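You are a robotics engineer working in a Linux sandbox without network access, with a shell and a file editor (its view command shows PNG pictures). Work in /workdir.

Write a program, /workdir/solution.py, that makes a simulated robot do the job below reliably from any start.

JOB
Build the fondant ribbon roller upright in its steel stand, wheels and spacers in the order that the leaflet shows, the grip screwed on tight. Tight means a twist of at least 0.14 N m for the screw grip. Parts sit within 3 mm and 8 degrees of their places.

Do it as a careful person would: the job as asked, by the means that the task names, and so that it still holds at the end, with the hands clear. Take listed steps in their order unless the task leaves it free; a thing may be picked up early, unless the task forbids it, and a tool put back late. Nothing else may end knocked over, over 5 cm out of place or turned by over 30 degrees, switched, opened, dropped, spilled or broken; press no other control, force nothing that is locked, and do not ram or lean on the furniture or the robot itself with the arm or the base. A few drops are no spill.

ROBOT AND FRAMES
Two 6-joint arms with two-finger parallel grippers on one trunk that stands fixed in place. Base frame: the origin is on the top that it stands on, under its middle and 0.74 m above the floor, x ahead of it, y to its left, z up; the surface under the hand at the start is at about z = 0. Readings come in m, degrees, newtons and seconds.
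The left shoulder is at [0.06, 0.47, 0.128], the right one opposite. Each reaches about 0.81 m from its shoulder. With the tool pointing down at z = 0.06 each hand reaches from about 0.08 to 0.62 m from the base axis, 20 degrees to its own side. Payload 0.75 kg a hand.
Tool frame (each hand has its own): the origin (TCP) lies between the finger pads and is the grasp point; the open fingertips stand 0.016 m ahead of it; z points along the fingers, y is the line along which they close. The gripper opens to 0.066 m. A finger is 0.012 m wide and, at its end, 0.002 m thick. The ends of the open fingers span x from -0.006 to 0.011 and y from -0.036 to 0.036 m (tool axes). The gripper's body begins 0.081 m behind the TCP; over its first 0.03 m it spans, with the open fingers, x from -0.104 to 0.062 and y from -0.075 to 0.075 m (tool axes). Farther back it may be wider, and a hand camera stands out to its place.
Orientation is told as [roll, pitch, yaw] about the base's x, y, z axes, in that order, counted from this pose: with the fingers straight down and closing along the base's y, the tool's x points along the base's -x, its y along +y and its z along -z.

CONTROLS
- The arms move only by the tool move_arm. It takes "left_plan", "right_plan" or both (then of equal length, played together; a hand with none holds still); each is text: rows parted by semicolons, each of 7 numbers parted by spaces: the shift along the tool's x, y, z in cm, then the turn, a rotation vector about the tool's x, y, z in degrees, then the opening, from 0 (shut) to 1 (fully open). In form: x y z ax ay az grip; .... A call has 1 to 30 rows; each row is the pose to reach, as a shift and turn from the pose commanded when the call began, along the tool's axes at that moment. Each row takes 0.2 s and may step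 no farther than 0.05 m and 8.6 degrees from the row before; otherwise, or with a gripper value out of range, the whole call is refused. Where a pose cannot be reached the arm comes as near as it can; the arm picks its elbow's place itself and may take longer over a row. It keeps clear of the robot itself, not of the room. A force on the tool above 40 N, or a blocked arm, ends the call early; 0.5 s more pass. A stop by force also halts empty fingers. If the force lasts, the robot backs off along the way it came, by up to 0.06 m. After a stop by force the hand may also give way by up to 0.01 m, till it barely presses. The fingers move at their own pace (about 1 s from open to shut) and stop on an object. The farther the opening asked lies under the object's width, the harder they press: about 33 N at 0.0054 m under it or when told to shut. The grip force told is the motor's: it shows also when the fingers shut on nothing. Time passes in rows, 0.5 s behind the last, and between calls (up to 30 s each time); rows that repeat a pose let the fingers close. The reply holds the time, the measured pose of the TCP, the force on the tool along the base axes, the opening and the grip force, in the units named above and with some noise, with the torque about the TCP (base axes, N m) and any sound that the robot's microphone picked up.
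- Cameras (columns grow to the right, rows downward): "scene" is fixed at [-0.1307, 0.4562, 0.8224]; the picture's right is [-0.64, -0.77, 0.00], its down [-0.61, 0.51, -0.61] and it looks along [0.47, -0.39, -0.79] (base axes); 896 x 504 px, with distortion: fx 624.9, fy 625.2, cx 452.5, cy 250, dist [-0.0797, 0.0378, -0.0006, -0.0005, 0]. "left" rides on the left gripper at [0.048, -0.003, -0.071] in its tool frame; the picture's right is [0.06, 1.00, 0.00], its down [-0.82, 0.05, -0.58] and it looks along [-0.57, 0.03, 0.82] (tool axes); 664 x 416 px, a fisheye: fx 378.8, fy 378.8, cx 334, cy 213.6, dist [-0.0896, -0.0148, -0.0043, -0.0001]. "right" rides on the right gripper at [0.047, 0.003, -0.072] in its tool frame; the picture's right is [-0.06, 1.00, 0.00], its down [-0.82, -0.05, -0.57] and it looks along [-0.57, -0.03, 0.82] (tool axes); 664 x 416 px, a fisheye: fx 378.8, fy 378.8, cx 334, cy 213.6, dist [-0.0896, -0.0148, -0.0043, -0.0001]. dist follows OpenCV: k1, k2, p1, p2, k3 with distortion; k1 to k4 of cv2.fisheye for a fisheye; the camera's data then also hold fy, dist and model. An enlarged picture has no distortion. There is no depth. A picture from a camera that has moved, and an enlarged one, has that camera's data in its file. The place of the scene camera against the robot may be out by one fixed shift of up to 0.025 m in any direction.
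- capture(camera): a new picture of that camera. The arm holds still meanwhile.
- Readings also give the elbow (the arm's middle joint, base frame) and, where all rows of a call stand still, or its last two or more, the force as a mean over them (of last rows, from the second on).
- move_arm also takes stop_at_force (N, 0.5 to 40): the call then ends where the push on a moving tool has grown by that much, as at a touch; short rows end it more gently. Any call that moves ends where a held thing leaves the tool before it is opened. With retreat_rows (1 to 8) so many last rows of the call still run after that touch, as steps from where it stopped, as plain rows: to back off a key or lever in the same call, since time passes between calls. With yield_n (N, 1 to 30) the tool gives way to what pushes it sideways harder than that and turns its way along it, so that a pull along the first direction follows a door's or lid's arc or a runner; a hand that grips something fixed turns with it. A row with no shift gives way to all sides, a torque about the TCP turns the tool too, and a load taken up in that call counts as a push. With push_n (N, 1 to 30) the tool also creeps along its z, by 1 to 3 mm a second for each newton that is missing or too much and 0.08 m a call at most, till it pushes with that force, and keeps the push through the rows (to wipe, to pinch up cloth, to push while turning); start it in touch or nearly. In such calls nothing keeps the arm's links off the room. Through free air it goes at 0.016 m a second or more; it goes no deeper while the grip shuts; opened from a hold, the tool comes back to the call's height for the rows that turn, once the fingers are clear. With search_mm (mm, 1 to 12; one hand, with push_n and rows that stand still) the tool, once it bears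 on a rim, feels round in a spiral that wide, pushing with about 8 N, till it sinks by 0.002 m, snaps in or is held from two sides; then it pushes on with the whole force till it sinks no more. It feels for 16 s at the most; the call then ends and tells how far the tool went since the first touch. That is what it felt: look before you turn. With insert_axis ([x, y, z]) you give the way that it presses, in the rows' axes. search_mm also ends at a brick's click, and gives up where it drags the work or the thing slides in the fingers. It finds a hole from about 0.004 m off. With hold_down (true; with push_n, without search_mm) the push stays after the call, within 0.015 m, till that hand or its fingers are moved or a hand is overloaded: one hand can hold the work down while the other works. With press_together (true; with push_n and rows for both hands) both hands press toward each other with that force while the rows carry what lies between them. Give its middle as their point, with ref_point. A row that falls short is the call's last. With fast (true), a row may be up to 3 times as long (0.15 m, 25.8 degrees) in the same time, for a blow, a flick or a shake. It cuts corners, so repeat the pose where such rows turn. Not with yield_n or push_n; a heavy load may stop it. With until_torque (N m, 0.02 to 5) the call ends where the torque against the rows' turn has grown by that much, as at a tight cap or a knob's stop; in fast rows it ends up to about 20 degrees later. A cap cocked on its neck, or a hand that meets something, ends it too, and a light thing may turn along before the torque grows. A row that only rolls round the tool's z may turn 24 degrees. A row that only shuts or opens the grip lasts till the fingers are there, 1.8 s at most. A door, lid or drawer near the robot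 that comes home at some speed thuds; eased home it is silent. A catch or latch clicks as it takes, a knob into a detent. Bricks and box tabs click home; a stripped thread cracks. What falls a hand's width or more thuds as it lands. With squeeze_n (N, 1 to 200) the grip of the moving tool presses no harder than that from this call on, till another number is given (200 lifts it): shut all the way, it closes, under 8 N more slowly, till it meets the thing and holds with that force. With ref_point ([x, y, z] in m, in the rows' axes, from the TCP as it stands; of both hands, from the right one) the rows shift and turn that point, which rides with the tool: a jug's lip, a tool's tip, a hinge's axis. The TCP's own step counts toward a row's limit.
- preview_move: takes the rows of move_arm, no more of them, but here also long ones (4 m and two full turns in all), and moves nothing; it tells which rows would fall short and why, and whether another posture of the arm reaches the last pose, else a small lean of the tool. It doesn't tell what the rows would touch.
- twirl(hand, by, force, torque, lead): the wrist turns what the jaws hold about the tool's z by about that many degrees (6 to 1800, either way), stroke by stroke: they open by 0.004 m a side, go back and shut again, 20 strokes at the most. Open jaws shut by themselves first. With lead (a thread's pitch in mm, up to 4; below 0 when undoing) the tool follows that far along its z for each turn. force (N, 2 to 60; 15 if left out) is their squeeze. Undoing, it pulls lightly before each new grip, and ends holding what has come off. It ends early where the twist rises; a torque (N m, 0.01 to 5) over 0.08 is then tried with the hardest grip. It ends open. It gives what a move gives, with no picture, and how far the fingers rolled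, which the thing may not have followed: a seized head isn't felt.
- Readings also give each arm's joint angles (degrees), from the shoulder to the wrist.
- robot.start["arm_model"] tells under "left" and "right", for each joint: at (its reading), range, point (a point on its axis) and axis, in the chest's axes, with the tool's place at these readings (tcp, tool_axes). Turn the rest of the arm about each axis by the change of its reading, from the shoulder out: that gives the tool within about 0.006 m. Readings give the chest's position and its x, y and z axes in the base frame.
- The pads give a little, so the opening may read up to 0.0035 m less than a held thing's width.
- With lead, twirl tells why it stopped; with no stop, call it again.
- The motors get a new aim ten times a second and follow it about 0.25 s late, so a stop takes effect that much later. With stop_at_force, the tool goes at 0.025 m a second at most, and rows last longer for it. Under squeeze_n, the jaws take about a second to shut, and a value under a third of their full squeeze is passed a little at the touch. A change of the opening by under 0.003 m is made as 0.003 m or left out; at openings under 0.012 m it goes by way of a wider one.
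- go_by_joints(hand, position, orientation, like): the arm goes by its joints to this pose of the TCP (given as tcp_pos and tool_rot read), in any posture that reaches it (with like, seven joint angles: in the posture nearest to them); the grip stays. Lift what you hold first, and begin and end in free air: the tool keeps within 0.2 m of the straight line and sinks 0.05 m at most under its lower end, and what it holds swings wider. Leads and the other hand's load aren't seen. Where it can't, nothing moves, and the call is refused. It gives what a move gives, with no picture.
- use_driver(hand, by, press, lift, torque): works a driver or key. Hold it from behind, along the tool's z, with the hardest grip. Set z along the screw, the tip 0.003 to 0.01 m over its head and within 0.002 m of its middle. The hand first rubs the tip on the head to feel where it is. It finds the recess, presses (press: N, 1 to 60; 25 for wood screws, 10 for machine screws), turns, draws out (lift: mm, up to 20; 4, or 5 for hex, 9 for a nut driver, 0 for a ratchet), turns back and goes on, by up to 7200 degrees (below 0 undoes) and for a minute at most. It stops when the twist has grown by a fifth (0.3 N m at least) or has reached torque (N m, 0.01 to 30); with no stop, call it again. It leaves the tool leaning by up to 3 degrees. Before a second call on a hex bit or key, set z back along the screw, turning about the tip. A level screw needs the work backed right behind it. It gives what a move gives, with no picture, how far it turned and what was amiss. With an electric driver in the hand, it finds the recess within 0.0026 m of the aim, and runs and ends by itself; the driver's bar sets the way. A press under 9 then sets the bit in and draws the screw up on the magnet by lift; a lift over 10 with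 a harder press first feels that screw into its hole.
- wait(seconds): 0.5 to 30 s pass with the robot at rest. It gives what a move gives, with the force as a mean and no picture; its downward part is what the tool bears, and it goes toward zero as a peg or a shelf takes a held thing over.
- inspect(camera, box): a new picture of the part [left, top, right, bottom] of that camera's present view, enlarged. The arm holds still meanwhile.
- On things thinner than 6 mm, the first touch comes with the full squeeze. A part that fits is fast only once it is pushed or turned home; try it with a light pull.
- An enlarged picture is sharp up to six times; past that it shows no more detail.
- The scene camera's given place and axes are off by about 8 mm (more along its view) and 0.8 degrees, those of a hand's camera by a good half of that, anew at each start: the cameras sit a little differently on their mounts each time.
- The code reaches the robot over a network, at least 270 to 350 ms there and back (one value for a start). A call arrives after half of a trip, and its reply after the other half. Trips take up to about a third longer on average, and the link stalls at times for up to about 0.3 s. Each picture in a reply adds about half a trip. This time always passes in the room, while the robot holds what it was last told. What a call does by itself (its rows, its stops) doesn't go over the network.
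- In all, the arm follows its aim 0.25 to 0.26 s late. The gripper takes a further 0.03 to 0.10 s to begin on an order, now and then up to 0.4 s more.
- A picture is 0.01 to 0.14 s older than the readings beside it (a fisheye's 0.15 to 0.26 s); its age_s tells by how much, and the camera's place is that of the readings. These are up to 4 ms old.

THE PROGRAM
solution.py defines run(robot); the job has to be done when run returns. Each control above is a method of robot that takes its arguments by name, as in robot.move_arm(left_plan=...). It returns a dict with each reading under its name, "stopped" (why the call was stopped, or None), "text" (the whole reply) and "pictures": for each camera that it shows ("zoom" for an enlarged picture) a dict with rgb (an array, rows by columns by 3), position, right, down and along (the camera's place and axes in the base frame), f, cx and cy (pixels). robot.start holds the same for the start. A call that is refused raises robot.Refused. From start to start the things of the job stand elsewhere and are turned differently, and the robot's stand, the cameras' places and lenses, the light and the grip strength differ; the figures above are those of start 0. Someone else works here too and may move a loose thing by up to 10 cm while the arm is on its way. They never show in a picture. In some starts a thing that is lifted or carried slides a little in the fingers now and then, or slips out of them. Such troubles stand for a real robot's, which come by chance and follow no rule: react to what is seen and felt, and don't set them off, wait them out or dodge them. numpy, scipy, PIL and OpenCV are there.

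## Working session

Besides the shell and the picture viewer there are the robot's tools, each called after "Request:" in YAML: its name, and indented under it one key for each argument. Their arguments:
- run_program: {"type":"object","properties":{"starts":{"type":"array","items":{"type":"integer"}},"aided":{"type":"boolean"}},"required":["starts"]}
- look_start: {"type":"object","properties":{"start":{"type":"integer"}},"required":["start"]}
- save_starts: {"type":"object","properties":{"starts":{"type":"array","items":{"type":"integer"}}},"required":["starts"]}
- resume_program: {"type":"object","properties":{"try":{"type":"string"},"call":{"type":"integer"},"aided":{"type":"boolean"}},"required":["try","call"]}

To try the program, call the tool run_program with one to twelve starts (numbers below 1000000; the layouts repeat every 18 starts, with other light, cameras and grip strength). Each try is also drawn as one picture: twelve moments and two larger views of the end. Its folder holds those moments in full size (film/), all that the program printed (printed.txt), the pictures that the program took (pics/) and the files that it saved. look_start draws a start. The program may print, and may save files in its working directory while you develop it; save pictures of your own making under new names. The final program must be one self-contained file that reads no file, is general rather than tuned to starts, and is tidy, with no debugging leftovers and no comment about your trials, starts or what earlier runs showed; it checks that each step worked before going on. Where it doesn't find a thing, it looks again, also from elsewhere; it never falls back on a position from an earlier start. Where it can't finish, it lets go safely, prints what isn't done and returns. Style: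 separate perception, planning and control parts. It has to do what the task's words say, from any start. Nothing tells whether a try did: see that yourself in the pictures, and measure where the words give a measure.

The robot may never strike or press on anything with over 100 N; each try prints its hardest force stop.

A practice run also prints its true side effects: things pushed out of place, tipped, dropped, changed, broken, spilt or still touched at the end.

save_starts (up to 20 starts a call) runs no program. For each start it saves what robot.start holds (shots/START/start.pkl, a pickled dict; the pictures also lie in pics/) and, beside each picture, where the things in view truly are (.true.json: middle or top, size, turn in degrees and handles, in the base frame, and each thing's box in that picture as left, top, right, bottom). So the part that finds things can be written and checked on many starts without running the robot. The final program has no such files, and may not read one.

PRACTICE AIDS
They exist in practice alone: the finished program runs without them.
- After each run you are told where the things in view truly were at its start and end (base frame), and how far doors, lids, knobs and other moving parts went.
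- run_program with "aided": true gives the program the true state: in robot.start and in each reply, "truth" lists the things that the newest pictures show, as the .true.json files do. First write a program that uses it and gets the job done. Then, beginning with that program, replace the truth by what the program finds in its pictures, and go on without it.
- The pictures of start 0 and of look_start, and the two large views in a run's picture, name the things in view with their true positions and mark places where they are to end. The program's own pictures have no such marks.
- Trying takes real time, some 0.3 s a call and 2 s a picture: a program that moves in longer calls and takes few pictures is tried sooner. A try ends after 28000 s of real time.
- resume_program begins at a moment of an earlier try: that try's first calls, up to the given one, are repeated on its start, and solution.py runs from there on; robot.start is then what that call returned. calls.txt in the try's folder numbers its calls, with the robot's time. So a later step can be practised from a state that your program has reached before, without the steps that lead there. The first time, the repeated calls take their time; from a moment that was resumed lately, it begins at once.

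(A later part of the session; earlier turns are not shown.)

```bash
cd /workdir; cat src/p_control.py src/s_job.py dev/harness.py dev/mk.sh
```

```text
# ----------------------------------------------------------------------------
# Control: soft joints with friction
# ----------------------------------------------------------------------------


class Friction:
    """How far each joint's command has to lead its reading; learnt from every free move.

    The lead is a sum of: a constant, sag under load, friction, and friction that grows with load.
    """

    TYPICAL = np.array([[0, 0, 0.20, 0], [0, -0.19, 0.60, 0.07], [0, -0.10, 0.45, 0],
                        [0, -0.2, 0.12, 0.7], [0, 0, 0.22, 0], [0, 0, 0.23, 0]]) * DEG
    DOUBT = np.array([[0.02, 0, 0.06, 0], [0.1, 0.04, 0.15, 0.02], [0.1, 0.04, 0.15, 0],
                      [0.02, 0.2, 0.06, 0.2], [0.02, 0.2, 0.06, 0], [0.02, 0, 0.06, 0]]) * DEG
    NOISE = 0.15 * DEG

    def __init__(self, chain):
        self.chain = chain
        self.weights = self.TYPICAL.copy()
        self.doubt = np.array([np.diag(row**2) for row in self.DOUBT])

    def terms(self, joints, heading):
        load = self.chain.load(joints)
        return np.stack([np.ones(6), load, heading, heading * np.abs(load)], 1)

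    def lead(self, joints, heading):
        return np.sum(self.terms(joints, heading) * self.weights, 1)

    def learn(self, joints, heading, lead, moved):
        terms = self.terms(joints, heading)
        surprise = lead - self.lead(joints, heading)
        for k in np.flatnonzero(moved & (np.abs(surprise) < 5 * self.NOISE)):
            spread = self.doubt[k] @ terms[k]
            gain = spread / (terms[k] @ spread + self.NOISE**2)
            self.weights[k] += gain * surprise[k]
            self.doubt[k] -= np.outer(gain, spread)


class Arm:
    """One arm. Poses and joint angles that go in and out are true ones, not readings."""

    ROW_SHIFT, ROW_TURN = 0.048, 8.3 * DEG

    def __init__(self, robot, side):
        self.robot, self.side, self.reply = robot, side, robot.start
        self.outward = 1 if side == "left" else -1
        self.read_chain = Chain(np.add(robot.start["chest position"], robot.start["arm_model"][side]["point"][1]))
        self.calibration = Calibration(self.read_chain, inverse(self.read_pose()) @ picture_pose(robot.start["pictures"][side]))
        self.chain = self.calibration.chain
        self.first_view = View(robot.start["pictures"][side], self.calibration, self.gap())
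        self.friction = Friction(self.read_chain)
        self.opening = 1.0
        self.synchronise()

    def read_pose(self):
        turn = Rotation.from_euler("xyz", self.reply[self.side + "_tool_rot"], degrees=True)
        return frame(self.reply[self.side + "_tcp_pos"], turn.as_matrix() @ FINGERS_DOWN)

    def readings(self):
        return self.read_chain.joints(self.read_pose())

    def joints(self):
        return self.readings() + self.calibration.offsets

    def pose(self):
        return self.chain.pose(self.joints())

    def gap(self):
        return self.reply[self.side + "_finger_gap"]

    def look(self):
        return View(self.robot.capture(camera=self.side)["pictures"][self.side], self.calibration, self.gap())

    def outlook(self, joints):
        """A view without a picture of its own: it tells what the camera would see in this posture."""
        view = copy.copy(self.first_view)
        view.joints, view.fingers = joints - self.calibration.offsets, finger_solids(self.gap())
        view.place()
        return view

    def look_closely(self, points):
        """An enlarged picture of the part of the hand's view that holds these points."""
        pixels = self.outlook(self.joints()).project(points)
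        low, high = np.clip([pixels.min(0) - 15, pixels.max(0) + 15], 0, self.first_view.rgb.shape[1::-1]).astype(int).tolist()
        return View(self.robot.inspect(camera=self.side, box=low + high)["pictures"]["zoom"], self.calibration, self.gap())

    def synchronise(self):
        """Makes the robot's commanded pose known again, by commanding the place where the arm is."""
        self.heading = np.zeros(6)
        self.command = self.readings() + self.friction.lead(self.readings(), self.heading)
        pose = self.read_chain.pose(self.command)
        angles = Rotation.from_matrix(pose[:3, :3] @ FINGERS_DOWN).as_euler("xyz", degrees=True)
        self.reply = self.robot.go_by_joints(hand=self.side, position=pose[:3, 3].tolist(), orientation=angles.tolist(),
                                             like=list(self.reply[self.side + "_joint angles"]))

    def send(self, commands, **options):
        """Plays joint commands as rows, adding rows where a step would be too long; tells why it stopped early, if it did."""
        rows = [self.command]
        for command in commands:
            step = inverse(self.read_chain.pose(rows[-1])) @ self.read_chain.pose(command)
            count = int(max(length(step[:3, 3]) / self.ROW_SHIFT, length(rotation_vector(step[:3, :3])) / self.ROW_TURN)) + 1
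            rows += list(np.linspace(rows[-1], command, count + 1)[1:])
        for chunk in np.array_split(np.array(rows[1:]), (len(rows) - 2) // 30 + 1):
            steps = inverse(self.read_chain.pose(self.command)) @ self.read_chain.pose(chunk)
            numbers = np.c_[steps[:, :3, 3] * 100, rotation_vector(steps[:, :3, :3]) / DEG, [self.opening] * len(chunk)]
            plan = "; ".join(" ".join(f"{number:.4f}" for number in row) for row in numbers)
            self.reply = self.robot.move_arm(**{self.side + "_plan": plan}, **options)
            self.command = chunk[-1]
            if self.reply["stopped"]:
                stopped = self.reply["stopped"]
                self.synchronise()
                return stopped
        return None

    def follow(self, path, bias=0.0, **options):
        """Runs along a path of joint angles, each command leading by what friction and sag will take."""
        if not np.isfinite(path).all():
            raise Trouble("a move lies out of the arm's reach")
        held, commands, run = self.readings(), [], np.zeros(6)
        for joints in path - self.calibration.offsets:
            moving = np.abs(joints - held) > 0.08 * DEG
            heading = np.where(moving, np.sign(joints - held), self.heading)
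            run = np.where(heading == self.heading, run, 0) + moving * np.abs(joints - held)
            bias = np.where(heading == self.heading, bias, 0)
            self.heading, held = heading, np.where(moving, joints, held)
            commands.append(held + self.friction.lead(held, heading) + bias)
        stopped = self.send(commands + commands[-1:], **options)
        if not stopped and not options:
            self.friction.learn(self.readings(), self.heading, self.command - self.readings(), run > DEG)
        return stopped

    def glide(self, pose, step=0.012, **options):
        """Moves the tool straight to a pose; joints that go on as before keep the lead that they have shown to need."""
        bias = self.command - self.readings() - self.friction.lead(self.readings(), self.heading)
        return self.follow(straight(self.chain, self.pose(), pose, step), np.clip(bias, -0.15 * DEG, 0.15 * DEG), **options)

    def centre(self, point, target):
        """Brings a point of the tool frame straight over a target, with the wrist alone: its joints stick least."""
        for _ in range(3):
            lever = self.pose()[:3, :3] @ point
            miss = (target - self.pose()[:3, 3] - lever)[:2]
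            if length(miss) < 0.35 * MM:
                break
            jacobian = self.chain.jacobian(self.joints())[:, 3:5]
            effect = (jacobian[:3] + np.cross(jacobian[3:].T, lever).T)[:2]
            change = np.r_[0, 0, 0, np.linalg.solve(effect.T @ effect + 0.03**2 * np.eye(2), effect.T @ miss), 0]
            heading = np.where(np.abs(change) > 0.03 * DEG, np.sign(change), self.heading)
            turned = self.readings() + change + self.friction.lead(self.readings(), 0.85 * heading)
            command = np.where(heading == self.heading, self.command + change, turned)
            self.heading = heading
            self.send([command, command])

    def set_fingers(self, gap):
        self.opening = gap / FULL_GAP
        self.send([self.command] * 2)


# ----------------------------------------------------------------------------
# The job
# ----------------------------------------------------------------------------


class Job:
    def __init__(self, robot):
        self.robot = robot
        self.arms = [Arm(robot, side) for side in ("left", "right")]
        self.scene = self.busy = None

    # Getting about

    def travel(self, arm, joints, load=None):
        """Brings one arm to a posture, after parking the other one."""
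        if self.busy not in (None, arm):
            self.park(self.busy)
        self.busy = arm
        if self.scene is None:
            path = sweep(arm.chain, [arm.joints(), joints])
        elif load is None:
            path = route(arm.chain, self.scene.heights(), arm.joints(), joints, max(arm.gap(), arm.opening * FULL_GAP))
        else:
            part, held = load
            points = to_world(held, np.vstack([solid.surface(10 * MM) for solid in part.kind.shape.solids]))
            path = route(arm.chain, self.scene.heights(without=part), arm.joints(), joints, arm.gap(), points)
        stopped = arm.follow(path)
        if stopped:
            raise Trouble(f"the {arm.side} arm was stopped on its way: {stopped}")

    def park(self, arm):
        self.travel(arm, parking_posture(arm))
        self.busy = None

    # Looking round

    def look_from(self, arm, middle, station):
        views = []
        for joints in station_postures(arm, middle, station):
            self.travel(arm, joints)
            views.append(arm.look())
        return views

    def survey(self):
        """Calibrates the arms, and finds the stand, all parts and the clutter."""
        surveyor, pairs = Surveyor([arm.calibration for arm in self.arms]), []
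        middle = np.array([0.28, 0.0, PEG_SEAT])

        def visit(arm, middle, station):
            views = self.look_from(arm, middle, station)
            pairs.extend([views] * bool(views))
            for view in views:
                surveyor.add(view)

        for arm in self.arms:
            self.park(arm)
        for arm in self.arms:
            visit(arm, middle, STATIONS[0])
        for arm in self.arms[::-1]:
            known = [mark.place for mark in surveyor.landmarks if len(mark.seen) > 1]
            middle = (np.min(known, 0) + np.max(known, 0)) / 2 if len(known) > 4 else middle
            for station in STATIONS[1:]:
                visit(arm, middle, station)
        further = [(x, y, yaw) for yaw in (-45, 30) for y in (0.3, 0.1, -0.1, -0.3) for x in (0.42, 0.2, 0.0)]
        while True:
            rings = surveyor.rings()
            found = [find_stand(surveyor.views)] + [find_purple(kind, surveyor.views, *WORK_AREA) for kind in (SPINDLE, GRIP)]
            if len(rings) == len(LEAFLET) and all(pose is not None for pose in found):
                break
            if not further:
                raise Trouble("the stand or some of the parts were not found")
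            for x, y, yaw in further[:6]:
                visit(self.arms[y < 0], np.array([x, y, PEG_SEAT]), (0, 0, yaw, -15, 0))
            further = further[6:]
        self.scene = Scene(find_clutter(pairs), *found, [Part(mark.kind, frame(mark.place)) for mark in rings])

    # Taking and putting down

    def take(self, part, goals):
        """Picks up a part for the next step toward its goals; returns the arm, the part's pose in the hand and the step."""
        step = plan_step([arm.chain for arm in self.arms], self.scene, part, goals)
        arm = self.arms[step.arm]
        arm.opening = opening_for(step.grasp) / FULL_GAP
        self.travel(arm, arm.chain.joints(shifted(step.tool, UP * HOVER)))
        held = inverse(step.tool) @ part.pose
        view = arm.look()
        fit = refit(part.kind, part.pose, [view], 2.5, self.scene.around(part))
        trace("take", view, part.kind.shape, fit, part.pose, arm=arm.side, width=step.grasp.width, rest=step.rest is not None)
        if fit.support < 0.3:
            raise Trouble(f"the {part.kind.name} is not where it was")
        tool = fit.pose @ inverse(held)
        if abs(part.pose[2, 2]) > np.cos(5 * DEG):
            tool = shifted(step.tool, fit.pose[:3, 3] - part.pose[:3, 3])
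        part.pose = fit.pose
        pinch = np.array([PAD_X, 0, 8 * MM])
        arm.glide(shifted(tool, UP * 0.015))
        arm.centre(pinch, to_world(tool, pinch))
        arm.glide(shifted(arm.pose(), to_world(tool, pinch) - to_world(arm.pose(), pinch)), 0.005)
        arm.centre(pinch, to_world(tool, pinch))
        trace("at", miss=(to_world(arm.pose(), pinch) - to_world(tool, pinch)) / MM)
        arm.set_fingers(0.0)
        held = inverse(arm.pose()) @ part.pose
        trace("shut", gap=arm.gap(), force=arm.reply[arm.side + "_grip_force"])
        arm.glide(shifted(arm.pose(), UP * HOVER), 0.008)
        if abs(arm.gap() - step.grasp.width) > 6 * MM:
            raise Trouble(f"the fingers did not get the {part.kind.name}")
        return arm, held, step

    def in_hand(self, view, part, held):
        turn = (1.5, 4, 7 * (part.kind is SPINDLE))
        pivot = frame([PAD_X, 0, 8 * MM])
        ways = freedom((2, 0.5, 1.5), turn, view.tool[:3, :3])
        ways[:, :3] += np.cross(ways[:, 3:], (view.tool @ held)[:3, 3] - (view.tool @ pivot)[:3, 3])
        fit = fit_shape(part.kind.shape, view.tool @ held, [view], ways)
        trace("hand", view, part.kind.shape, fit, view.tool @ held)
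        if fit.support < 0.3:
            raise Trouble(f"the {part.kind.name} is not in the fingers as it was")
        return inverse(view.tool) @ fit.pose

    def let_go(self, arm, step, rise=HOVER):
        arm.set_fingers(opening_for(step.grasp))
        arm.glide(shifted(arm.pose(), UP * rise))

    def put_down(self, arm, part, held, step):
        heights = self.scene.heights(without=part)
        goal = best_placing(arm.chain, heights, [step.rest @ SPINS], held, opening_for(step.grasp))
        self.travel(arm, arm.chain.joints(shifted(goal @ inverse(held), UP * HOVER)), (part, held))
        held = self.in_hand(arm.look(), part, held)
        goal = best_placing(arm.chain, heights, [step.rest @ SPINS], held, opening_for(step.grasp))
        arm.glide(shifted(goal @ inverse(held), UP * 0.01))
        arm.glide(shifted(goal @ inverse(held), -UP * MM), 0.003)
        part.pose = shifted(goal, ((arm.pose() @ held)[:3, 3] - goal[:3, 3]) * [1, 1, 0])
        trace("down", miss=((arm.pose() @ held)[:3, 3] - goal[:3, 3]) / MM)
        self.let_go(arm, step)

    def fetch(self, part, goals):
        """Gets a part into a hand that can bring it to a goal, putting it down to take it otherwise where need be."""
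        for _ in range(5):
            arm, held, step = self.take(part, goals)
            if step.rest is None:
                return arm, held, step
            self.put_down(arm, part, held, step)
        raise Trouble(f"the {part.kind.name} could not be taken the right way")

    # Building

    def seat_spindle(self):
        spindle, stand = self.scene.spindle, self.scene.stand
        goals = [stand.pose @ frame(UP * (SOCKET_FLOOR + drop * MM)) for drop in (1, 8, 15)]
        arm, held, step = self.fetch(spindle, goals)
        goal = best_placing(arm.chain, self.scene.heights(without=spindle), np.array(goals)[:, None] @ SPINS[::6], held, opening_for(step.grasp))
        over = frame(np.r_[goal[:2, 3], STAND.height + 6 * MM], goal[:3, :3])
        rim = to_world(stand.pose, circle(0.03, STAND.height, 12)[0])
        self.travel(arm, arm.chain.joints(lookout(arm, over @ inverse(held), SPINDLE.shape, held, rim)), (spindle, held))
        held = self.in_hand(arm.look(), spindle, held)
        view = arm.look_closely(np.vstack([rim, to_world(arm.pose() @ held, circle(0.018, FLANGE_TOP, 8)[0])]))
        held = self.in_hand(view, spindle, held)
        fit = fit_shape(STAND.shape, stand.pose, [view], freedom((1.5, 1.5, 0), (0, 0, 1)), [(SPINDLE.shape, view.tool @ held)])
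        trace("stand", view, STAND.shape, fit, stand.pose)
        over, goal = (fit.pose @ inverse(stand.pose) @ pose for pose in (over, goal))
        arm.glide(over @ inverse(held), 0.008)
        arm.centre(held[:3, 3], over[:3, 3])
        trace("over", miss=((arm.pose() @ held)[:3, 3] - over[:3, 3]) / MM, turn=rotation_vector((arm.pose() @ held @ inverse(over))[:3, :3]) / DEG)
        stopped = arm.glide(shifted(arm.pose(), goal[:3, 3] - (arm.pose() @ held)[:3, 3]), 0.004, stop_at_force=15)
        trace("in", stopped=stopped, miss=((arm.pose() @ held)[:3, 3] - goal[:3, 3]) / MM)
        spindle.pose = frame(np.r_[goal[:2, 3], SOCKET_FLOOR], goal[:3, :3])
        self.let_go(arm, step, 0.08)
        view = arm.look()
        fit = fit_shape(SPINDLE.shape, spindle.pose, [view], freedom((1, 1, 2), (0.7, 0.7, 0)), self.scene.around(spindle))
        trace("seated", view, SPINDLE.shape, fit, spindle.pose)

    def over_rod(self, arm, part, held, goal):
        """Brings a held part's hole to just over the rod's tip; returns its pose in the hand."""
        tip = to_world(self.scene.spindle.pose, UP * SPINDLE.height)
        over = frame(tip + UP * 5 * MM, goal[:3, :3])
        rim = tip + circle(9 * MM, -2 * MM, 12)[0]
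        self.travel(arm, arm.chain.joints(lookout(arm, over @ inverse(held), part.kind.shape, held, rim)), (part, held))
        view = arm.look()
        held = self.in_hand(view, part, held)
        fit = fit_shape(ROD_TIP, frame(tip), [view], freedom((2, 2, 0)), [(part.kind.shape, view.tool @ held)])
        trace("tip", view, ROD_TIP, fit, frame(tip))
        over = frame(fit.pose[:3, 3] + UP * 5 * MM, goal[:3, :3])
        arm.glide(shifted(over @ inverse(held), UP * 6 * MM), 0.008)
        arm.glide(over @ inverse(held), 0.004)
        arm.centre(held[:3, 3], over[:3, 3])
        trace("over", miss=((arm.pose() @ held)[:3, 3] - over[:3, 3]) / MM, turn=rotation_vector((arm.pose() @ held @ inverse(over))[:3, :3]) / DEG)
        return held

    def stack_top(self):
        return self.scene.spindle.pose @ frame(UP * (FLANGE_TOP + sum(ring.kind.height for ring in self.scene.stack)))

    def add_ring(self, kind):
        scene = self.scene
        ring = next(ring for ring in scene.loose_rings if ring.kind is kind)
        goals = [self.stack_top() @ frame(UP * drop * MM) for drop in (3, 7, 11, 15, 20, 26, 33)]
        arm, held, step = self.fetch(ring, goals)
        goal = best_placing(arm.chain, scene.heights(without=ring), np.array(goals)[:, None] @ SPINS, held, opening_for(step.grasp))
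        held = self.over_rod(arm, ring, held, goal)
        sink = goal[2, 3] - (arm.pose() @ held)[2, 3]
        stopped = arm.glide(shifted(arm.pose(), UP * sink), 0.004, stop_at_force=15)
        trace("in", stopped=stopped, miss=((arm.pose() @ held)[:3, 3] - goal[:3, 3]) / MM, drop=(goal[2, 3] - self.stack_top()[2, 3]) / MM,
              force=arm.reply[arm.side + "_contact_force"])
        ring.pose = self.stack_top()
        scene.loose_rings.remove(ring)
        scene.stack.append(ring)
        self.let_go(arm, step, 0.035 - sink)
        view = arm.look()
        fit = fit_shape(kind.shape, ring.pose, [view], freedom((1.5, 1.5, 1.5)), [(SPINDLE.shape, scene.spindle.pose)])
        trace("stacked", view, kind.shape, fit, ring.pose)

    def screw_on_grip(self):
        scene, grip = self.scene, self.scene.grip
        goals = [scene.spindle.pose @ frame(UP * (SPINDLE.height - 3 * MM))]
        arm, held, step = self.fetch(grip, goals)
        goal = best_placing(arm.chain, scene.heights(without=grip), np.array(goals)[:, None] @ SPINS, held, opening_for(step.grasp))
        held = self.over_rod(arm, grip, held, goal)
        checkpoint(self, "over", locals())
        stopped = arm.glide(shifted(arm.pose(), UP * (goal[2, 3] - 2 * MM - (arm.pose() @ held)[2, 3])), 0.002)
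        trace("in", stopped=stopped, miss=((arm.pose() @ held)[:3, 3] - goal[:3, 3]) / MM, force=arm.reply[arm.side + "_contact_force"])
        for _ in range(3):
            arm.reply = self.robot.twirl(hand=arm.side, by=1800, lead=2.0, torque=0.2)
            trace("twirl", stopped=arm.reply["stopped"], text=arm.reply["text"][:600], miss=((arm.pose() @ held)[:3, 3] - goal[:3, 3]) / MM)
            if arm.reply["stopped"]:
                break
        arm.opening = 1.0
        arm.synchronise()
        grip.pose = self.stack_top()
        self.let_go(arm, step)

    def steps(self):
        return ([("look round", self.survey), ("seat the spindle in the stand", self.seat_spindle)]
                + [(f"put on ring {k + 1} ({kind.name})", functools.partial(self.add_ring, kind)) for k, kind in enumerate(LEAFLET)]
                + [("screw on the grip", self.screw_on_grip)])


import pickle as _pk, time as _tm, os as _os, traceback as _tb
np.set_printoptions(linewidth=200,suppress=True,precision=1)
_R=None; _N=[0]
class _P(_pk.Pickler):
    def persistent_id(s,o):
        if isinstance(o,Logged): return ('robot',)
        if isinstance(o,type) and globals().get(o.__name__) is o and o.__module__==Job.__module__: return ('g',o.__name__)
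        if isinstance(o,Kind): return ('g',next(k for k,v in globals().items() if v is o))
class _U(_pk.Unpickler):
    def persistent_load(s,p): return _R if p[0]=='robot' else globals()[p[1]]
def checkpoint(job,tag,extra={}):
    for a in job.arms: a.reply={k:v for k,v in a.reply.items() if k!='pictures'}
    extra={k:v for k,v in extra.items() if k in('arm','held','goal','step')}
    n=_R.base+_R.calls(); _P(open(f'ck_{n}_{tag}.pkl','wb')).dump((job,extra,n,_R.st)); print(f'== {tag} call {n} t={_R.t:.0f}')
def trace(tag,view=None,shape=None,fit=None,before=None,**kw):
    s=''
    if view is not None:
        _N[0]+=1; d=fit.pose@inverse(before)
        s=f'#{_N[0]} sup {fit.support:.2f}/{fit.count} moved {(fit.pose[:3,3]-before[:3,3])/MM} {rotation_vector(d[:3,:3])/DEG}'
        P=view.project(EdgeSearch(shape,fit.pose,[view],.002,()).points); P=P if len(P) else view.project(fit.pose[:3,3])[None]
        c=(P.min(0)+P.max(0))/2; r=max((P.max(0)-P.min(0)).max()*.75,45); k=150/r
        im=cv2.warpAffine(view.rgb,np.array([[k,0,150-k*c[0]],[0,k,150-k*c[1]]]),(300,300),flags=cv2.INTER_CUBIC)
        for u,v in (P-c)*k+150: cv2.circle(im,(int(round(u)),int(round(v))),1,(255,0,0),-1)
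        cv2.putText(im,f'{_N[0]} {tag} {fit.support:.2f}',(3,14),0,.5,(0,160,0),2); cv2.imwrite(f'tr_{_N[0]:03d}.jpg',im[...,::-1])
        _R.note(tag,n=_N[0],pose=fit.pose,before=before,tool=view.tool,cam=view.pose,support=fit.support)
    print(f' {tag} {s} '+' '.join(f'{k}={round(v,4) if isinstance(v,float) else v}' for k,v in kw.items()))
class Logged:
    def __init__(s,r): s._r=r; s.start=r.start; s.Refused=r.Refused; s.st=s.strip(r.start); s.log=[('start',{},s.st)]; s.t=0; s.base=0
    def strip(s,r):
        d={k:v for k,v in r.items() if k!='pictures'}
        d['pictures']={c:{k:v for k,v in p.items() if k!='rgb'} for c,p in r.get('pictures',{}).items()}
        return d
    def calls(s): return sum(e[0] not in('note','start') for e in s.log)
    def note(s,tag,**kw): s.log.append(('note',dict(tag=tag,**kw),{'pictures':{}}))
    def save(s): _pk.dump(s.log,open('log.pkl','wb'))
    def __getattr__(s,name):
        def f(**kw):
            t=_tm.time(); r=getattr(s._r,name)(**kw); d=s.strip(r); d['real']=_tm.time()-t; s.t=d.get('t',s.t); s.log.append((name,kw,d)); return r
        return f
def restore(path):
    job,extra,n,st=_U(open(path,'rb')).load(); _R.base=n; _R.st=st; _R.log[0]=('start',{},st); return job,extra
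def run(robot):
    global _R
    cv2.setNumThreads(1); _R=Logged(robot)
    try: dev_run(_R)
    except Exception: print(_tb.format_exc()[-900:])
    finally: _R.save(); print('cpu',round(_tm.process_time()),'t',_R.t)
def dev_run(robot):
    job=restore(RESUME)[0] if RESUME else Job(robot)
    for k,(name,act) in enumerate(job.steps()):
        if k<FIRST: continue
        if k>LAST: break
        act(); checkpoint(job,str(k))
#!/bin/bash
# usage: mk.sh [first last resume-file extra.py]
cd /workdir
{ cat src/[a-y]_*.py dev/harness.py; echo "FIRST,LAST,RESUME=${1:-0},${2:-99},'${3}'"; [ -n "$4" ] && cat $4; } > solution.py
python -m py_compile solution.py
```

```bash
cd /workdir; cat src/d_view.py src/e_rings.py src/f_calib.py
```

```text
# ----------------------------------------------------------------------------
# Perception: pictures, and fitting shapes to their edges
# ----------------------------------------------------------------------------


def picture_pose(picture):
    """The camera's pose as the robot reads it."""
    u, _, vt = np.linalg.svd(np.array([picture["right"], picture["down"], picture["along"]], float).T)
    return frame(picture["position"], u @ vt)


class View:
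    """A picture of a hand's fisheye camera; its pose follows the arm's calibration."""

    PINHOLE = [1 / 3, 2 / 15, 17 / 315, 62 / 2835]  # the tangent's series: an enlarged picture as a fisheye's

    def __init__(self, picture, calibration, gap):
        self.rgb = np.ascontiguousarray(picture["rgb"][..., :3])
        self.focal = np.array([picture["f"], picture.get("fy", picture["f"])], float)
        self.centre = np.array([picture["cx"], picture["cy"]], float)
        self.bending = np.r_[np.array(picture.get("dist", self.PINHOLE)[:4], float)[::-1], 1.0]
        self.calibration = calibration
        self.joints = calibration.read_chain.joints(picture_pose(picture) @ inverse(calibration.mount))
        self.fingers = finger_solids(gap)
        self.place()

    def place(self):
        self.tool = self.calibration.tool(self.joints)
        self.pose = self.tool @ self.calibration.true_mount
        self.eye = self.pose[:3, 3]

    def lens(self, local):
        """Pixels of points given in the camera's own frame."""
        across = np.maximum(np.hypot(local[..., 0], local[..., 1]), 1e-9)
        angle = np.minimum(np.arctan2(across, local[..., 2]), 1.3)
        return local[..., :2] * (angle * np.polyval(self.bending, angle**2) / across)[..., None] * self.focal + self.centre

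    def project(self, points):
        return self.lens(to_local(self.pose, points))

    def rays(self, pixels):
        plane = (np.asarray(pixels, float) - self.centre) / self.focal
        bent = angle = np.maximum(length(plane), 1e-9)
        for _ in range(12):
            angle = np.minimum(bent / np.polyval(self.bending, angle**2), 1.3)
        local = np.concatenate([plane * (np.sin(angle) / bent)[..., None], np.cos(angle)[..., None]], -1)
        return local @ self.pose[:3, :3].T

    def at_height(self, pixels, z):
        rays = self.rays(pixels)
        return self.eye + rays * ((z - self.eye[2]) / rays[..., 2])[..., None]

    def sample(self, image, points, how=cv2.INTER_LINEAR):
        """Values of an image of this view at a two-dimensional array of points."""
        pixels = self.project(points).astype(np.float32)
        return cv2.remap(image, pixels[..., 0], pixels[..., 1], how)

    def sees(self, points, margin=1.5 * MM):
        """Whether points lie in the picture and clear of the hand's own fingers."""
        pixels = self.project(points)
        seen = np.all((pixels > 3) & (pixels < np.array(self.rgb.shape[1::-1]) - 4), axis=-1)
        for solid in self.fingers:
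            seen &= ~solid.hides(to_local(self.tool, points), to_local(self.tool, self.eye), margin)
        return seen

    def purple(self):
        return tint(self.rgb, PURPLE)

    def clear_mask(self):
        """1 for the pixels that show the room and not the fingers."""
        rows, columns = self.rgb.shape[:2]
        pixels = np.stack(np.meshgrid(np.arange(0, columns, 4) + 1.5, np.arange(0, rows, 4) + 1.5), -1)
        clear = self.sees(self.eye + 0.3 * self.rays(pixels), 4 * MM).astype(np.uint8)
        return cv2.resize(clear, (columns, rows), interpolation=cv2.INTER_NEAREST)


def tint(rgb, hue):
    """How much each pixel looks like a hue in degrees (None: white or light grey), 0 to 1."""
    hsv = cv2.cvtColor(cv2.GaussianBlur(rgb, (0, 0), 0.7).astype(np.float32) / 255, cv2.COLOR_RGB2HSV)
    if hue is None:
        return np.clip((0.40 - hsv[..., 1]) / 0.1, 0, 1) * np.clip((hsv[..., 2] - 0.25) / 0.1, 0, 1)
    allowed = 20 if hue < 70 else 36
    off = np.abs((hsv[..., 0] - hue + 180) % 360 - 180)
    return (np.clip((allowed - off) / 8, 0, 1) * np.clip((hsv[..., 1] - 0.22) / 0.12, 0, 1)
            * np.clip((hsv[..., 1] * hsv[..., 2] - 0.035) / 0.03, 0, 1))


Fit = namedtuple("Fit", "pose support count")  # support: how well the count edge points in view were met, 0 to 1


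def freedom(shift, turn=(0, 0, 0), axes=np.eye(3)):
    """The ways in which a fit may move a shape: typical shifts (mm) and turns (degrees) along given axes."""
    ways = [np.r_[axes[:, k] * shift[k] * MM, 0, 0, 0] for k in range(3) if shift[k]]
    return np.array(ways + [np.r_[0, 0, 0, axes[:, k] * turn[k] * DEG] for k in range(3) if turn[k]])


class EdgeSearch:
    """The picture edges found beside each visible edge point of a shape, up to reach away."""

    STEPS = 61
    NOISE = 0.05  # steps in log brightness below this are grain
    CLEAR = 0.15  # and from this on they are plain edges

    def __init__(self, shape, pose, views, reach, others):
        found = [self.beside(shape, pose, view, reach, others) for view in views]
        self.points, self.normals, self.pixel, self.offsets, self.strength = (np.concatenate(part) for part in zip(*found))
        self.reach = reach

    def beside(self, shape, pose, view, reach, others):
        points, directions = shape.edges(to_local(pose, view.eye))
        points, directions = to_world(pose, points), directions @ pose[:3, :3].T
        seen = view.sees(points)
        for other, place, margin in [(shape, pose, -0.15 * MM)] + [(*other, 1.5 * MM) for other in others]:
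            for solid in other.solids:
                seen &= ~solid.hides(to_local(place, points), to_local(place, view.eye), margin)
        points, directions = points[seen], directions[seen]
        sight = unit(points - view.eye)
        normals = unit(np.cross(directions, sight))
        pixel = length(points - view.eye) / view.focal[0]
        steps = np.linspace(-reach, reach, self.STEPS)
        if not len(points):
            return points, normals, pixel, np.zeros((0, self.STEPS)), np.zeros((0, self.STEPS))
        image = cv2.GaussianBlur(np.log(view.rgb.astype(np.float32) + 25), (0, 0), 0.6)
        across = (normals * np.maximum(pixel, 0.7 * (steps[1] - steps[0]))[:, None])[:, None]
        along = (np.cross(sight, normals) * pixel[:, None])[:, None]
        line = points[:, None] + steps[None, :, None] * normals[:, None]
        change = sum(view.sample(image, line + k * along + across, cv2.INTER_CUBIC)
                     - view.sample(image, line + k * along - across, cv2.INTER_CUBIC) for k in (-1.5, 0, 1.5))
        change = length(change) / (3 * np.sqrt(3))
        before, after = np.roll(change, 1, 1), np.roll(change, -1, 1)
        peak = (change > before) & (change >= after) & (np.abs(steps) < reach)
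        offsets = steps + (steps[1] - steps[0]) * peak * (before - after) / np.minimum(2 * (before + after - 2 * change), -1e-9)
        excess = np.maximum(change - self.NOISE / 2, 0)
        return points, normals, pixel, offsets, peak * excess**2 / (excess**2 + (self.CLEAR / 2)**2)

    def best_of(self, moves, blur):
        """Scores of many trial moves (rows: each edge point's shift along its normal)."""
        steps = np.linspace(-self.reach, self.reach, self.STEPS)
        near = (self.strength[:, None, :] * np.exp(-0.5 * ((steps[:, None] - steps) / blur)**2)).max(-1)
        index = np.clip(np.rint((moves + self.reach) / (steps[1] - steps[0])), 0, self.STEPS - 1).astype(int)
        return near[np.arange(len(near)), index].sum(-1)

    def pull(self, move, blur):
        """Where the edges near the moved points lie, and how strong they are."""
        width = np.maximum(blur, 0.8 * self.pixel)[:, None]
        weight = self.strength * np.exp(-0.5 * ((self.offsets - move[:, None]) / width)**2)
        total = weight.sum(1)
        return (weight * self.offsets).sum(1) / (total + 1e-12), weight.max(1), width[:, 0]


def fit_shape(shape, pose, views, ways, others=()):
    """Moves a shape, by up to about twice the given ways, until its edges lie on those of the pictures."""
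    amount, start = np.zeros(len(ways)), pose
    size = max(length(line[0]).max() for line in shape.lines)
    reach = 2.2 * max(length(ways[:, :3]).max(), length(ways[:, 3:]).max() * size / 2) + MM
    for wide in (True, False, False):
        search = EdgeSearch(shape, pose, views, reach, others)
        if len(search.points) < 12:
            return Fit(start, 0.0, len(search.points))
        effect = np.hstack([search.normals, np.cross(search.points - pose[:3, 3], search.normals)]) @ ways.T
        step, blur = np.zeros(len(ways)), max(reach / 12, 0.3 * MM)
        if wide:
            trials = np.random.default_rng(0).uniform(-2, 2, (800 * len(ways), len(ways)))
            scores = search.best_of(trials @ effect.T, blur)
            step = trials[np.argmax(scores * (1 - 0.01 * np.sum(trials**2, 1)))]
        for narrowing in (1.5, 1.2, 1, 1, 0.8, 0.7, 0.7):
            target, strength, width = search.pull(effect @ step, blur * narrowing)
            weight = strength / (strength + 0.2) / (2 * width)**2
            step = np.linalg.solve(effect.T * weight @ effect + np.eye(len(ways)), effect.T * weight @ target - amount)
        amount = amount + step
        twist = amount @ ways
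        pose = frame(start[:3, 3] + twist[:3], rotation(twist[3:]) @ start[:3, :3])
        reach = max(2.5 * MM, 4 * search.pixel.max())
    return Fit(pose, float(strength.mean()), len(strength))


# ----------------------------------------------------------------------------
# Perception: finding the rings
# ----------------------------------------------------------------------------

WORK_AREA = np.array([[-0.15, -0.55], [0.70, 0.55]])  # corners of the part of the top that is searched


def level_grid(low, high, z, step):
    x, y = np.meshgrid(np.arange(low[0], high[0], step), np.arange(low[1], high[1], step), indexing="ij")
    return np.stack([x, y, np.full_like(x, z)], -1)


def band_mean(image, inner, outer, twist=None):
    """Mean over a ring-shaped band (radii in pixels) round each pixel, weighted by twist(2 x bearing)."""
    span = np.arange(-int(outer) - 1, int(outer) + 2)
    radius = np.hypot(span[:, None], span)
    band = np.clip(radius - inner + 0.5, 0, 1) * np.clip(outer - radius + 0.5, 0, 1)
    weight = 1 if twist is None else twist(2 * np.arctan2(span, span[:, None]))
    return cv2.filter2D(image, -1, (band * weight / band.sum()).astype(np.float32))


class PlanView:
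    """A view redrawn as if from straight above, one pixel a millimetre, true at one height."""

    def __init__(self, view, z):
        radius = 1.2 * (view.eye[2] - z)
        low, high = (np.rint((np.clip(view.eye[:2] + reach, *WORK_AREA) - WORK_AREA[0]) / MM).astype(int) for reach in (-radius, radius))
        self.window = slice(low[0], high[0]), slice(low[1], high[1])
        self.points = level_grid(*WORK_AREA, z, MM)[self.window]
        self.rgb = view.sample(view.rgb, self.points)
        self.valid = view.sample(view.clear_mask, self.points, cv2.INTER_NEAREST).astype(np.float32)
        self.valid *= length(self.points[..., :2] - view.eye[:2]) < radius
        image = cv2.GaussianBlur(np.log(self.rgb.astype(np.float32) + 25), (0, 0), 0.7)
        dx, dy = np.gradient(image, axis=(0, 1))
        xx, yy, xy = (dx * dx).mean(-1), (dy * dy).mean(-1), (dx * dy).mean(-1)
        self.lean = [self.valid * part / (xx + yy + 0.03**2) for part in (xx - yy, 2 * xy)]

    def roundness(self, radius):
        """How well edges run round each pixel at this radius in mm, up to 1."""
        return sum(band_mean(lean, radius - 1.2, radius + 1.2, twist) for lean, twist in zip(self.lean, (np.cos, np.sin)))


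Sighting = namedtuple("Sighting", "kind pixel score")  # pixel: where the middle of the ring's underside appears


def spot_rings(view, seat, kinds=RINGS):
    """The rings in a view that lie flat at about the height seat."""
    plan = PlanView(view, seat + 5 * MM)
    hole, guesses = plan.roundness(BORE / 2), []
    for kind in kinds:
        radius = kind.width / 2 / MM * (view.eye[2] - seat - 5 * MM) / (view.eye[2] - seat - kind.height)
        colour = tint(plan.rgb, kind.hue) * plan.valid
        rim = plan.roundness(radius) if kind.hue is None else 1 - band_mean(colour, radius + 2, radius + 5)
        score = np.clip(hole, 0, 1) * np.clip(rim, 0, 1) * band_mean(colour, 9, radius - 3)**3
        for i, j in np.argwhere((score == ndimage.maximum_filter(score, 21)) & (score > 0.27)):
            guesses.append((score[i, j], kind, view.at_height(view.project(plan.points[i, j]), seat + kind.height)))
    sightings, taken = [], []
    for score, kind, top in sorted(guesses, key=lambda guess: -guess[0])[:24]:
        if all(length(top - other) > 0.025 for other in taken):
            fit = fit_shape(kind.shape, frame(top - UP * kind.height), [view], freedom((1.5, 1.5, 0)))
            if fit.support > 0.3 and fit.count > 50:
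                taken.append(top)
                sightings.append(Sighting(kind, view.project(fit.pose[:3, 3]), score))
    return sightings


# ----------------------------------------------------------------------------
# Perception: where the hands truly are
# ----------------------------------------------------------------------------


class Calibration:
    """How one arm differs from its readings: joint offsets, a shift of its base, a shift and a turn of its camera."""

    SPREAD = np.r_[np.array([1, 0.7, 0.7, 3, 2, 2]) * DEG, np.array([5, 3, 3, 4, 4, 8]) * MM, [0.4 * DEG] * 3]

    def __init__(self, read_chain, mount):
        self.read_chain, self.mount = read_chain, mount
        self.chain = Chain(read_chain.shoulder)
        self.set_errors(np.zeros(len(self.SPREAD)))

    def set_errors(self, errors):
        self.errors, self.offsets = errors, errors[:6]
        self.chain.shoulder = self.read_chain.shoulder + errors[6:9]
        self.true_mount = frame(errors[9:12]) @ self.mount @ frame(axes=rotation(errors[12:]))

    def tool(self, readings):
        """The tool's true pose at these joint readings."""
        return self.chain.pose(readings + self.offsets)


def spot_fingertips(views):
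    """The pixels of the open fingertips' corners, from the mean of one camera's views."""
    view = copy.copy(views[-1])
    view.rgb, view.fingers = np.mean([each.rgb for each in views], 0), []
    fit = fit_shape(open_finger_edges(), view.tool, [view], freedom((4, 4, 7), (0.4, 0.4, 0.4), view.tool[:3, :3]))
    return view.project(to_world(fit.pose, np.vstack(both_fingers(FINGERTIP, FULL_GAP)))) if fit.support > 0.6 else None


class Landmark:
    """A ring on its peg, with the views and pixels at which it was seen."""

    def __init__(self, kind, place):
        self.kind, self.place, self.seen = kind, place, []


class Surveyor:
    """Calibrates both arms and locates the rings, by making all sightings of rings and fingertips agree."""

    PIXEL_NOISE = 0.3

    def __init__(self, calibrations):
        self.calibrations, self.landmarks, self.views, self.fingertips = calibrations, [], [], {}

    def add(self, view):
        self.views.append(view)
        tips = spot_fingertips([each for each in self.views if each.calibration is view.calibration])
        first = view.calibration not in self.fingertips
        if tips is not None:
            self.fingertips[view.calibration] = (view, tips)
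        if first:
            self.adjust()
        sightings = spot_rings(view, PEG_SEAT)
        places = [view.at_height(sighting.pixel, PEG_SEAT) for sighting in sightings]
        shift = self.common_shift(sightings, places)
        for sighting, place in zip(sightings, places):
            landmark = self.nearest(sighting.kind, place + shift, 0.025)
            if landmark is None:
                landmark = Landmark(sighting.kind, place + shift)
                self.landmarks.append(landmark)
            landmark.seen.append((view, sighting.pixel))
        self.adjust()

    def nearest(self, kind, place, within):
        near = [mark for mark in self.landmarks if mark.kind is kind and length(mark.place - place) < within]
        return min(near, key=lambda mark: length(mark.place - place), default=None)

    def common_shift(self, sightings, places):
        """The shift that lays most of a view's rings onto known ones; a small one is preferred."""
        def agreement(shift):
            hits = sum(self.nearest(s.kind, place + shift, 0.015) is not None for s, place in zip(sightings, places))
            return hits - length(shift) / 0.06

        shifts = [mark.place - place for s, place in zip(sightings, places) for mark in self.landmarks if mark.kind is s.kind]
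        return max([np.zeros(3)] + shifts, key=agreement)

    def adjust(self):
        """Finds the arms' errors and the landmarks' places that explain the sightings best."""
        split = len(Calibration.SPREAD) * len(self.calibrations)
        groups = [[(k, view, pixel) for k, mark in enumerate(self.landmarks) for view, pixel in mark.seen
                   if view.calibration is calibration] for calibration in self.calibrations]
        groups = [(views[0], np.array(marks), np.array([view.joints for view in views]), np.array(pixels))
                  for marks, views, pixels in (zip(*group) for group in groups if group)]
        corners = np.vstack(both_fingers(FINGERTIP, FULL_GAP))

        def residuals(values):
            for calibration, share in zip(self.calibrations, np.split(values[:split], len(self.calibrations))):
                calibration.set_errors(share * Calibration.SPREAD)
            places = np.c_[values[split:].reshape(-1, 2) * MM, np.full(len(self.landmarks), PEG_SEAT)]
            misses = [view.lens(to_local(view.calibration.true_mount, corners)) - tips for view, tips in self.fingertips.values()]
            for view, marks, joints, pixels in groups:
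                cameras = view.calibration.tool(joints) @ view.calibration.true_mount
                misses.append(view.lens(np.einsum("ni,nij->nj", places[marks] - cameras[:, :3, 3], cameras[:, :3, :3])) - pixels)
            misses = np.vstack(misses + [np.zeros((1, 2))]) / self.PIXEL_NOISE
            return np.r_[(misses / (1 + np.sum(misses**2, 1, keepdims=True) / 2)**0.25).ravel(), values[:split]]

        start = np.concatenate([c.errors / c.SPREAD for c in self.calibrations] + [mark.place[:2] / MM for mark in self.landmarks])
        values = least_squares(residuals, start, method="lm", max_nfev=30 * len(start), ftol=1e-5).x
        residuals(values)
        for mark, place in zip(self.landmarks, values[split:].reshape(-1, 2)):
            mark.place = np.r_[place * MM, PEG_SEAT]
        for view in self.views:
            view.place()

    def rings(self):
        """For each kind, as many of the best confirmed landmarks as the leaflet needs, or fewer."""
        def agreeing(mark):
            return sum(length(view.project(mark.place) - pixel) < 1.5 for view, pixel in mark.seen)

        marks = sorted((mark for mark in self.landmarks if agreeing(mark) >= 3), key=agreeing, reverse=True)
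        return [mark for kind in RINGS for mark in [mark for mark in marks if mark.kind is kind][:LEAFLET.count(kind)]]
```

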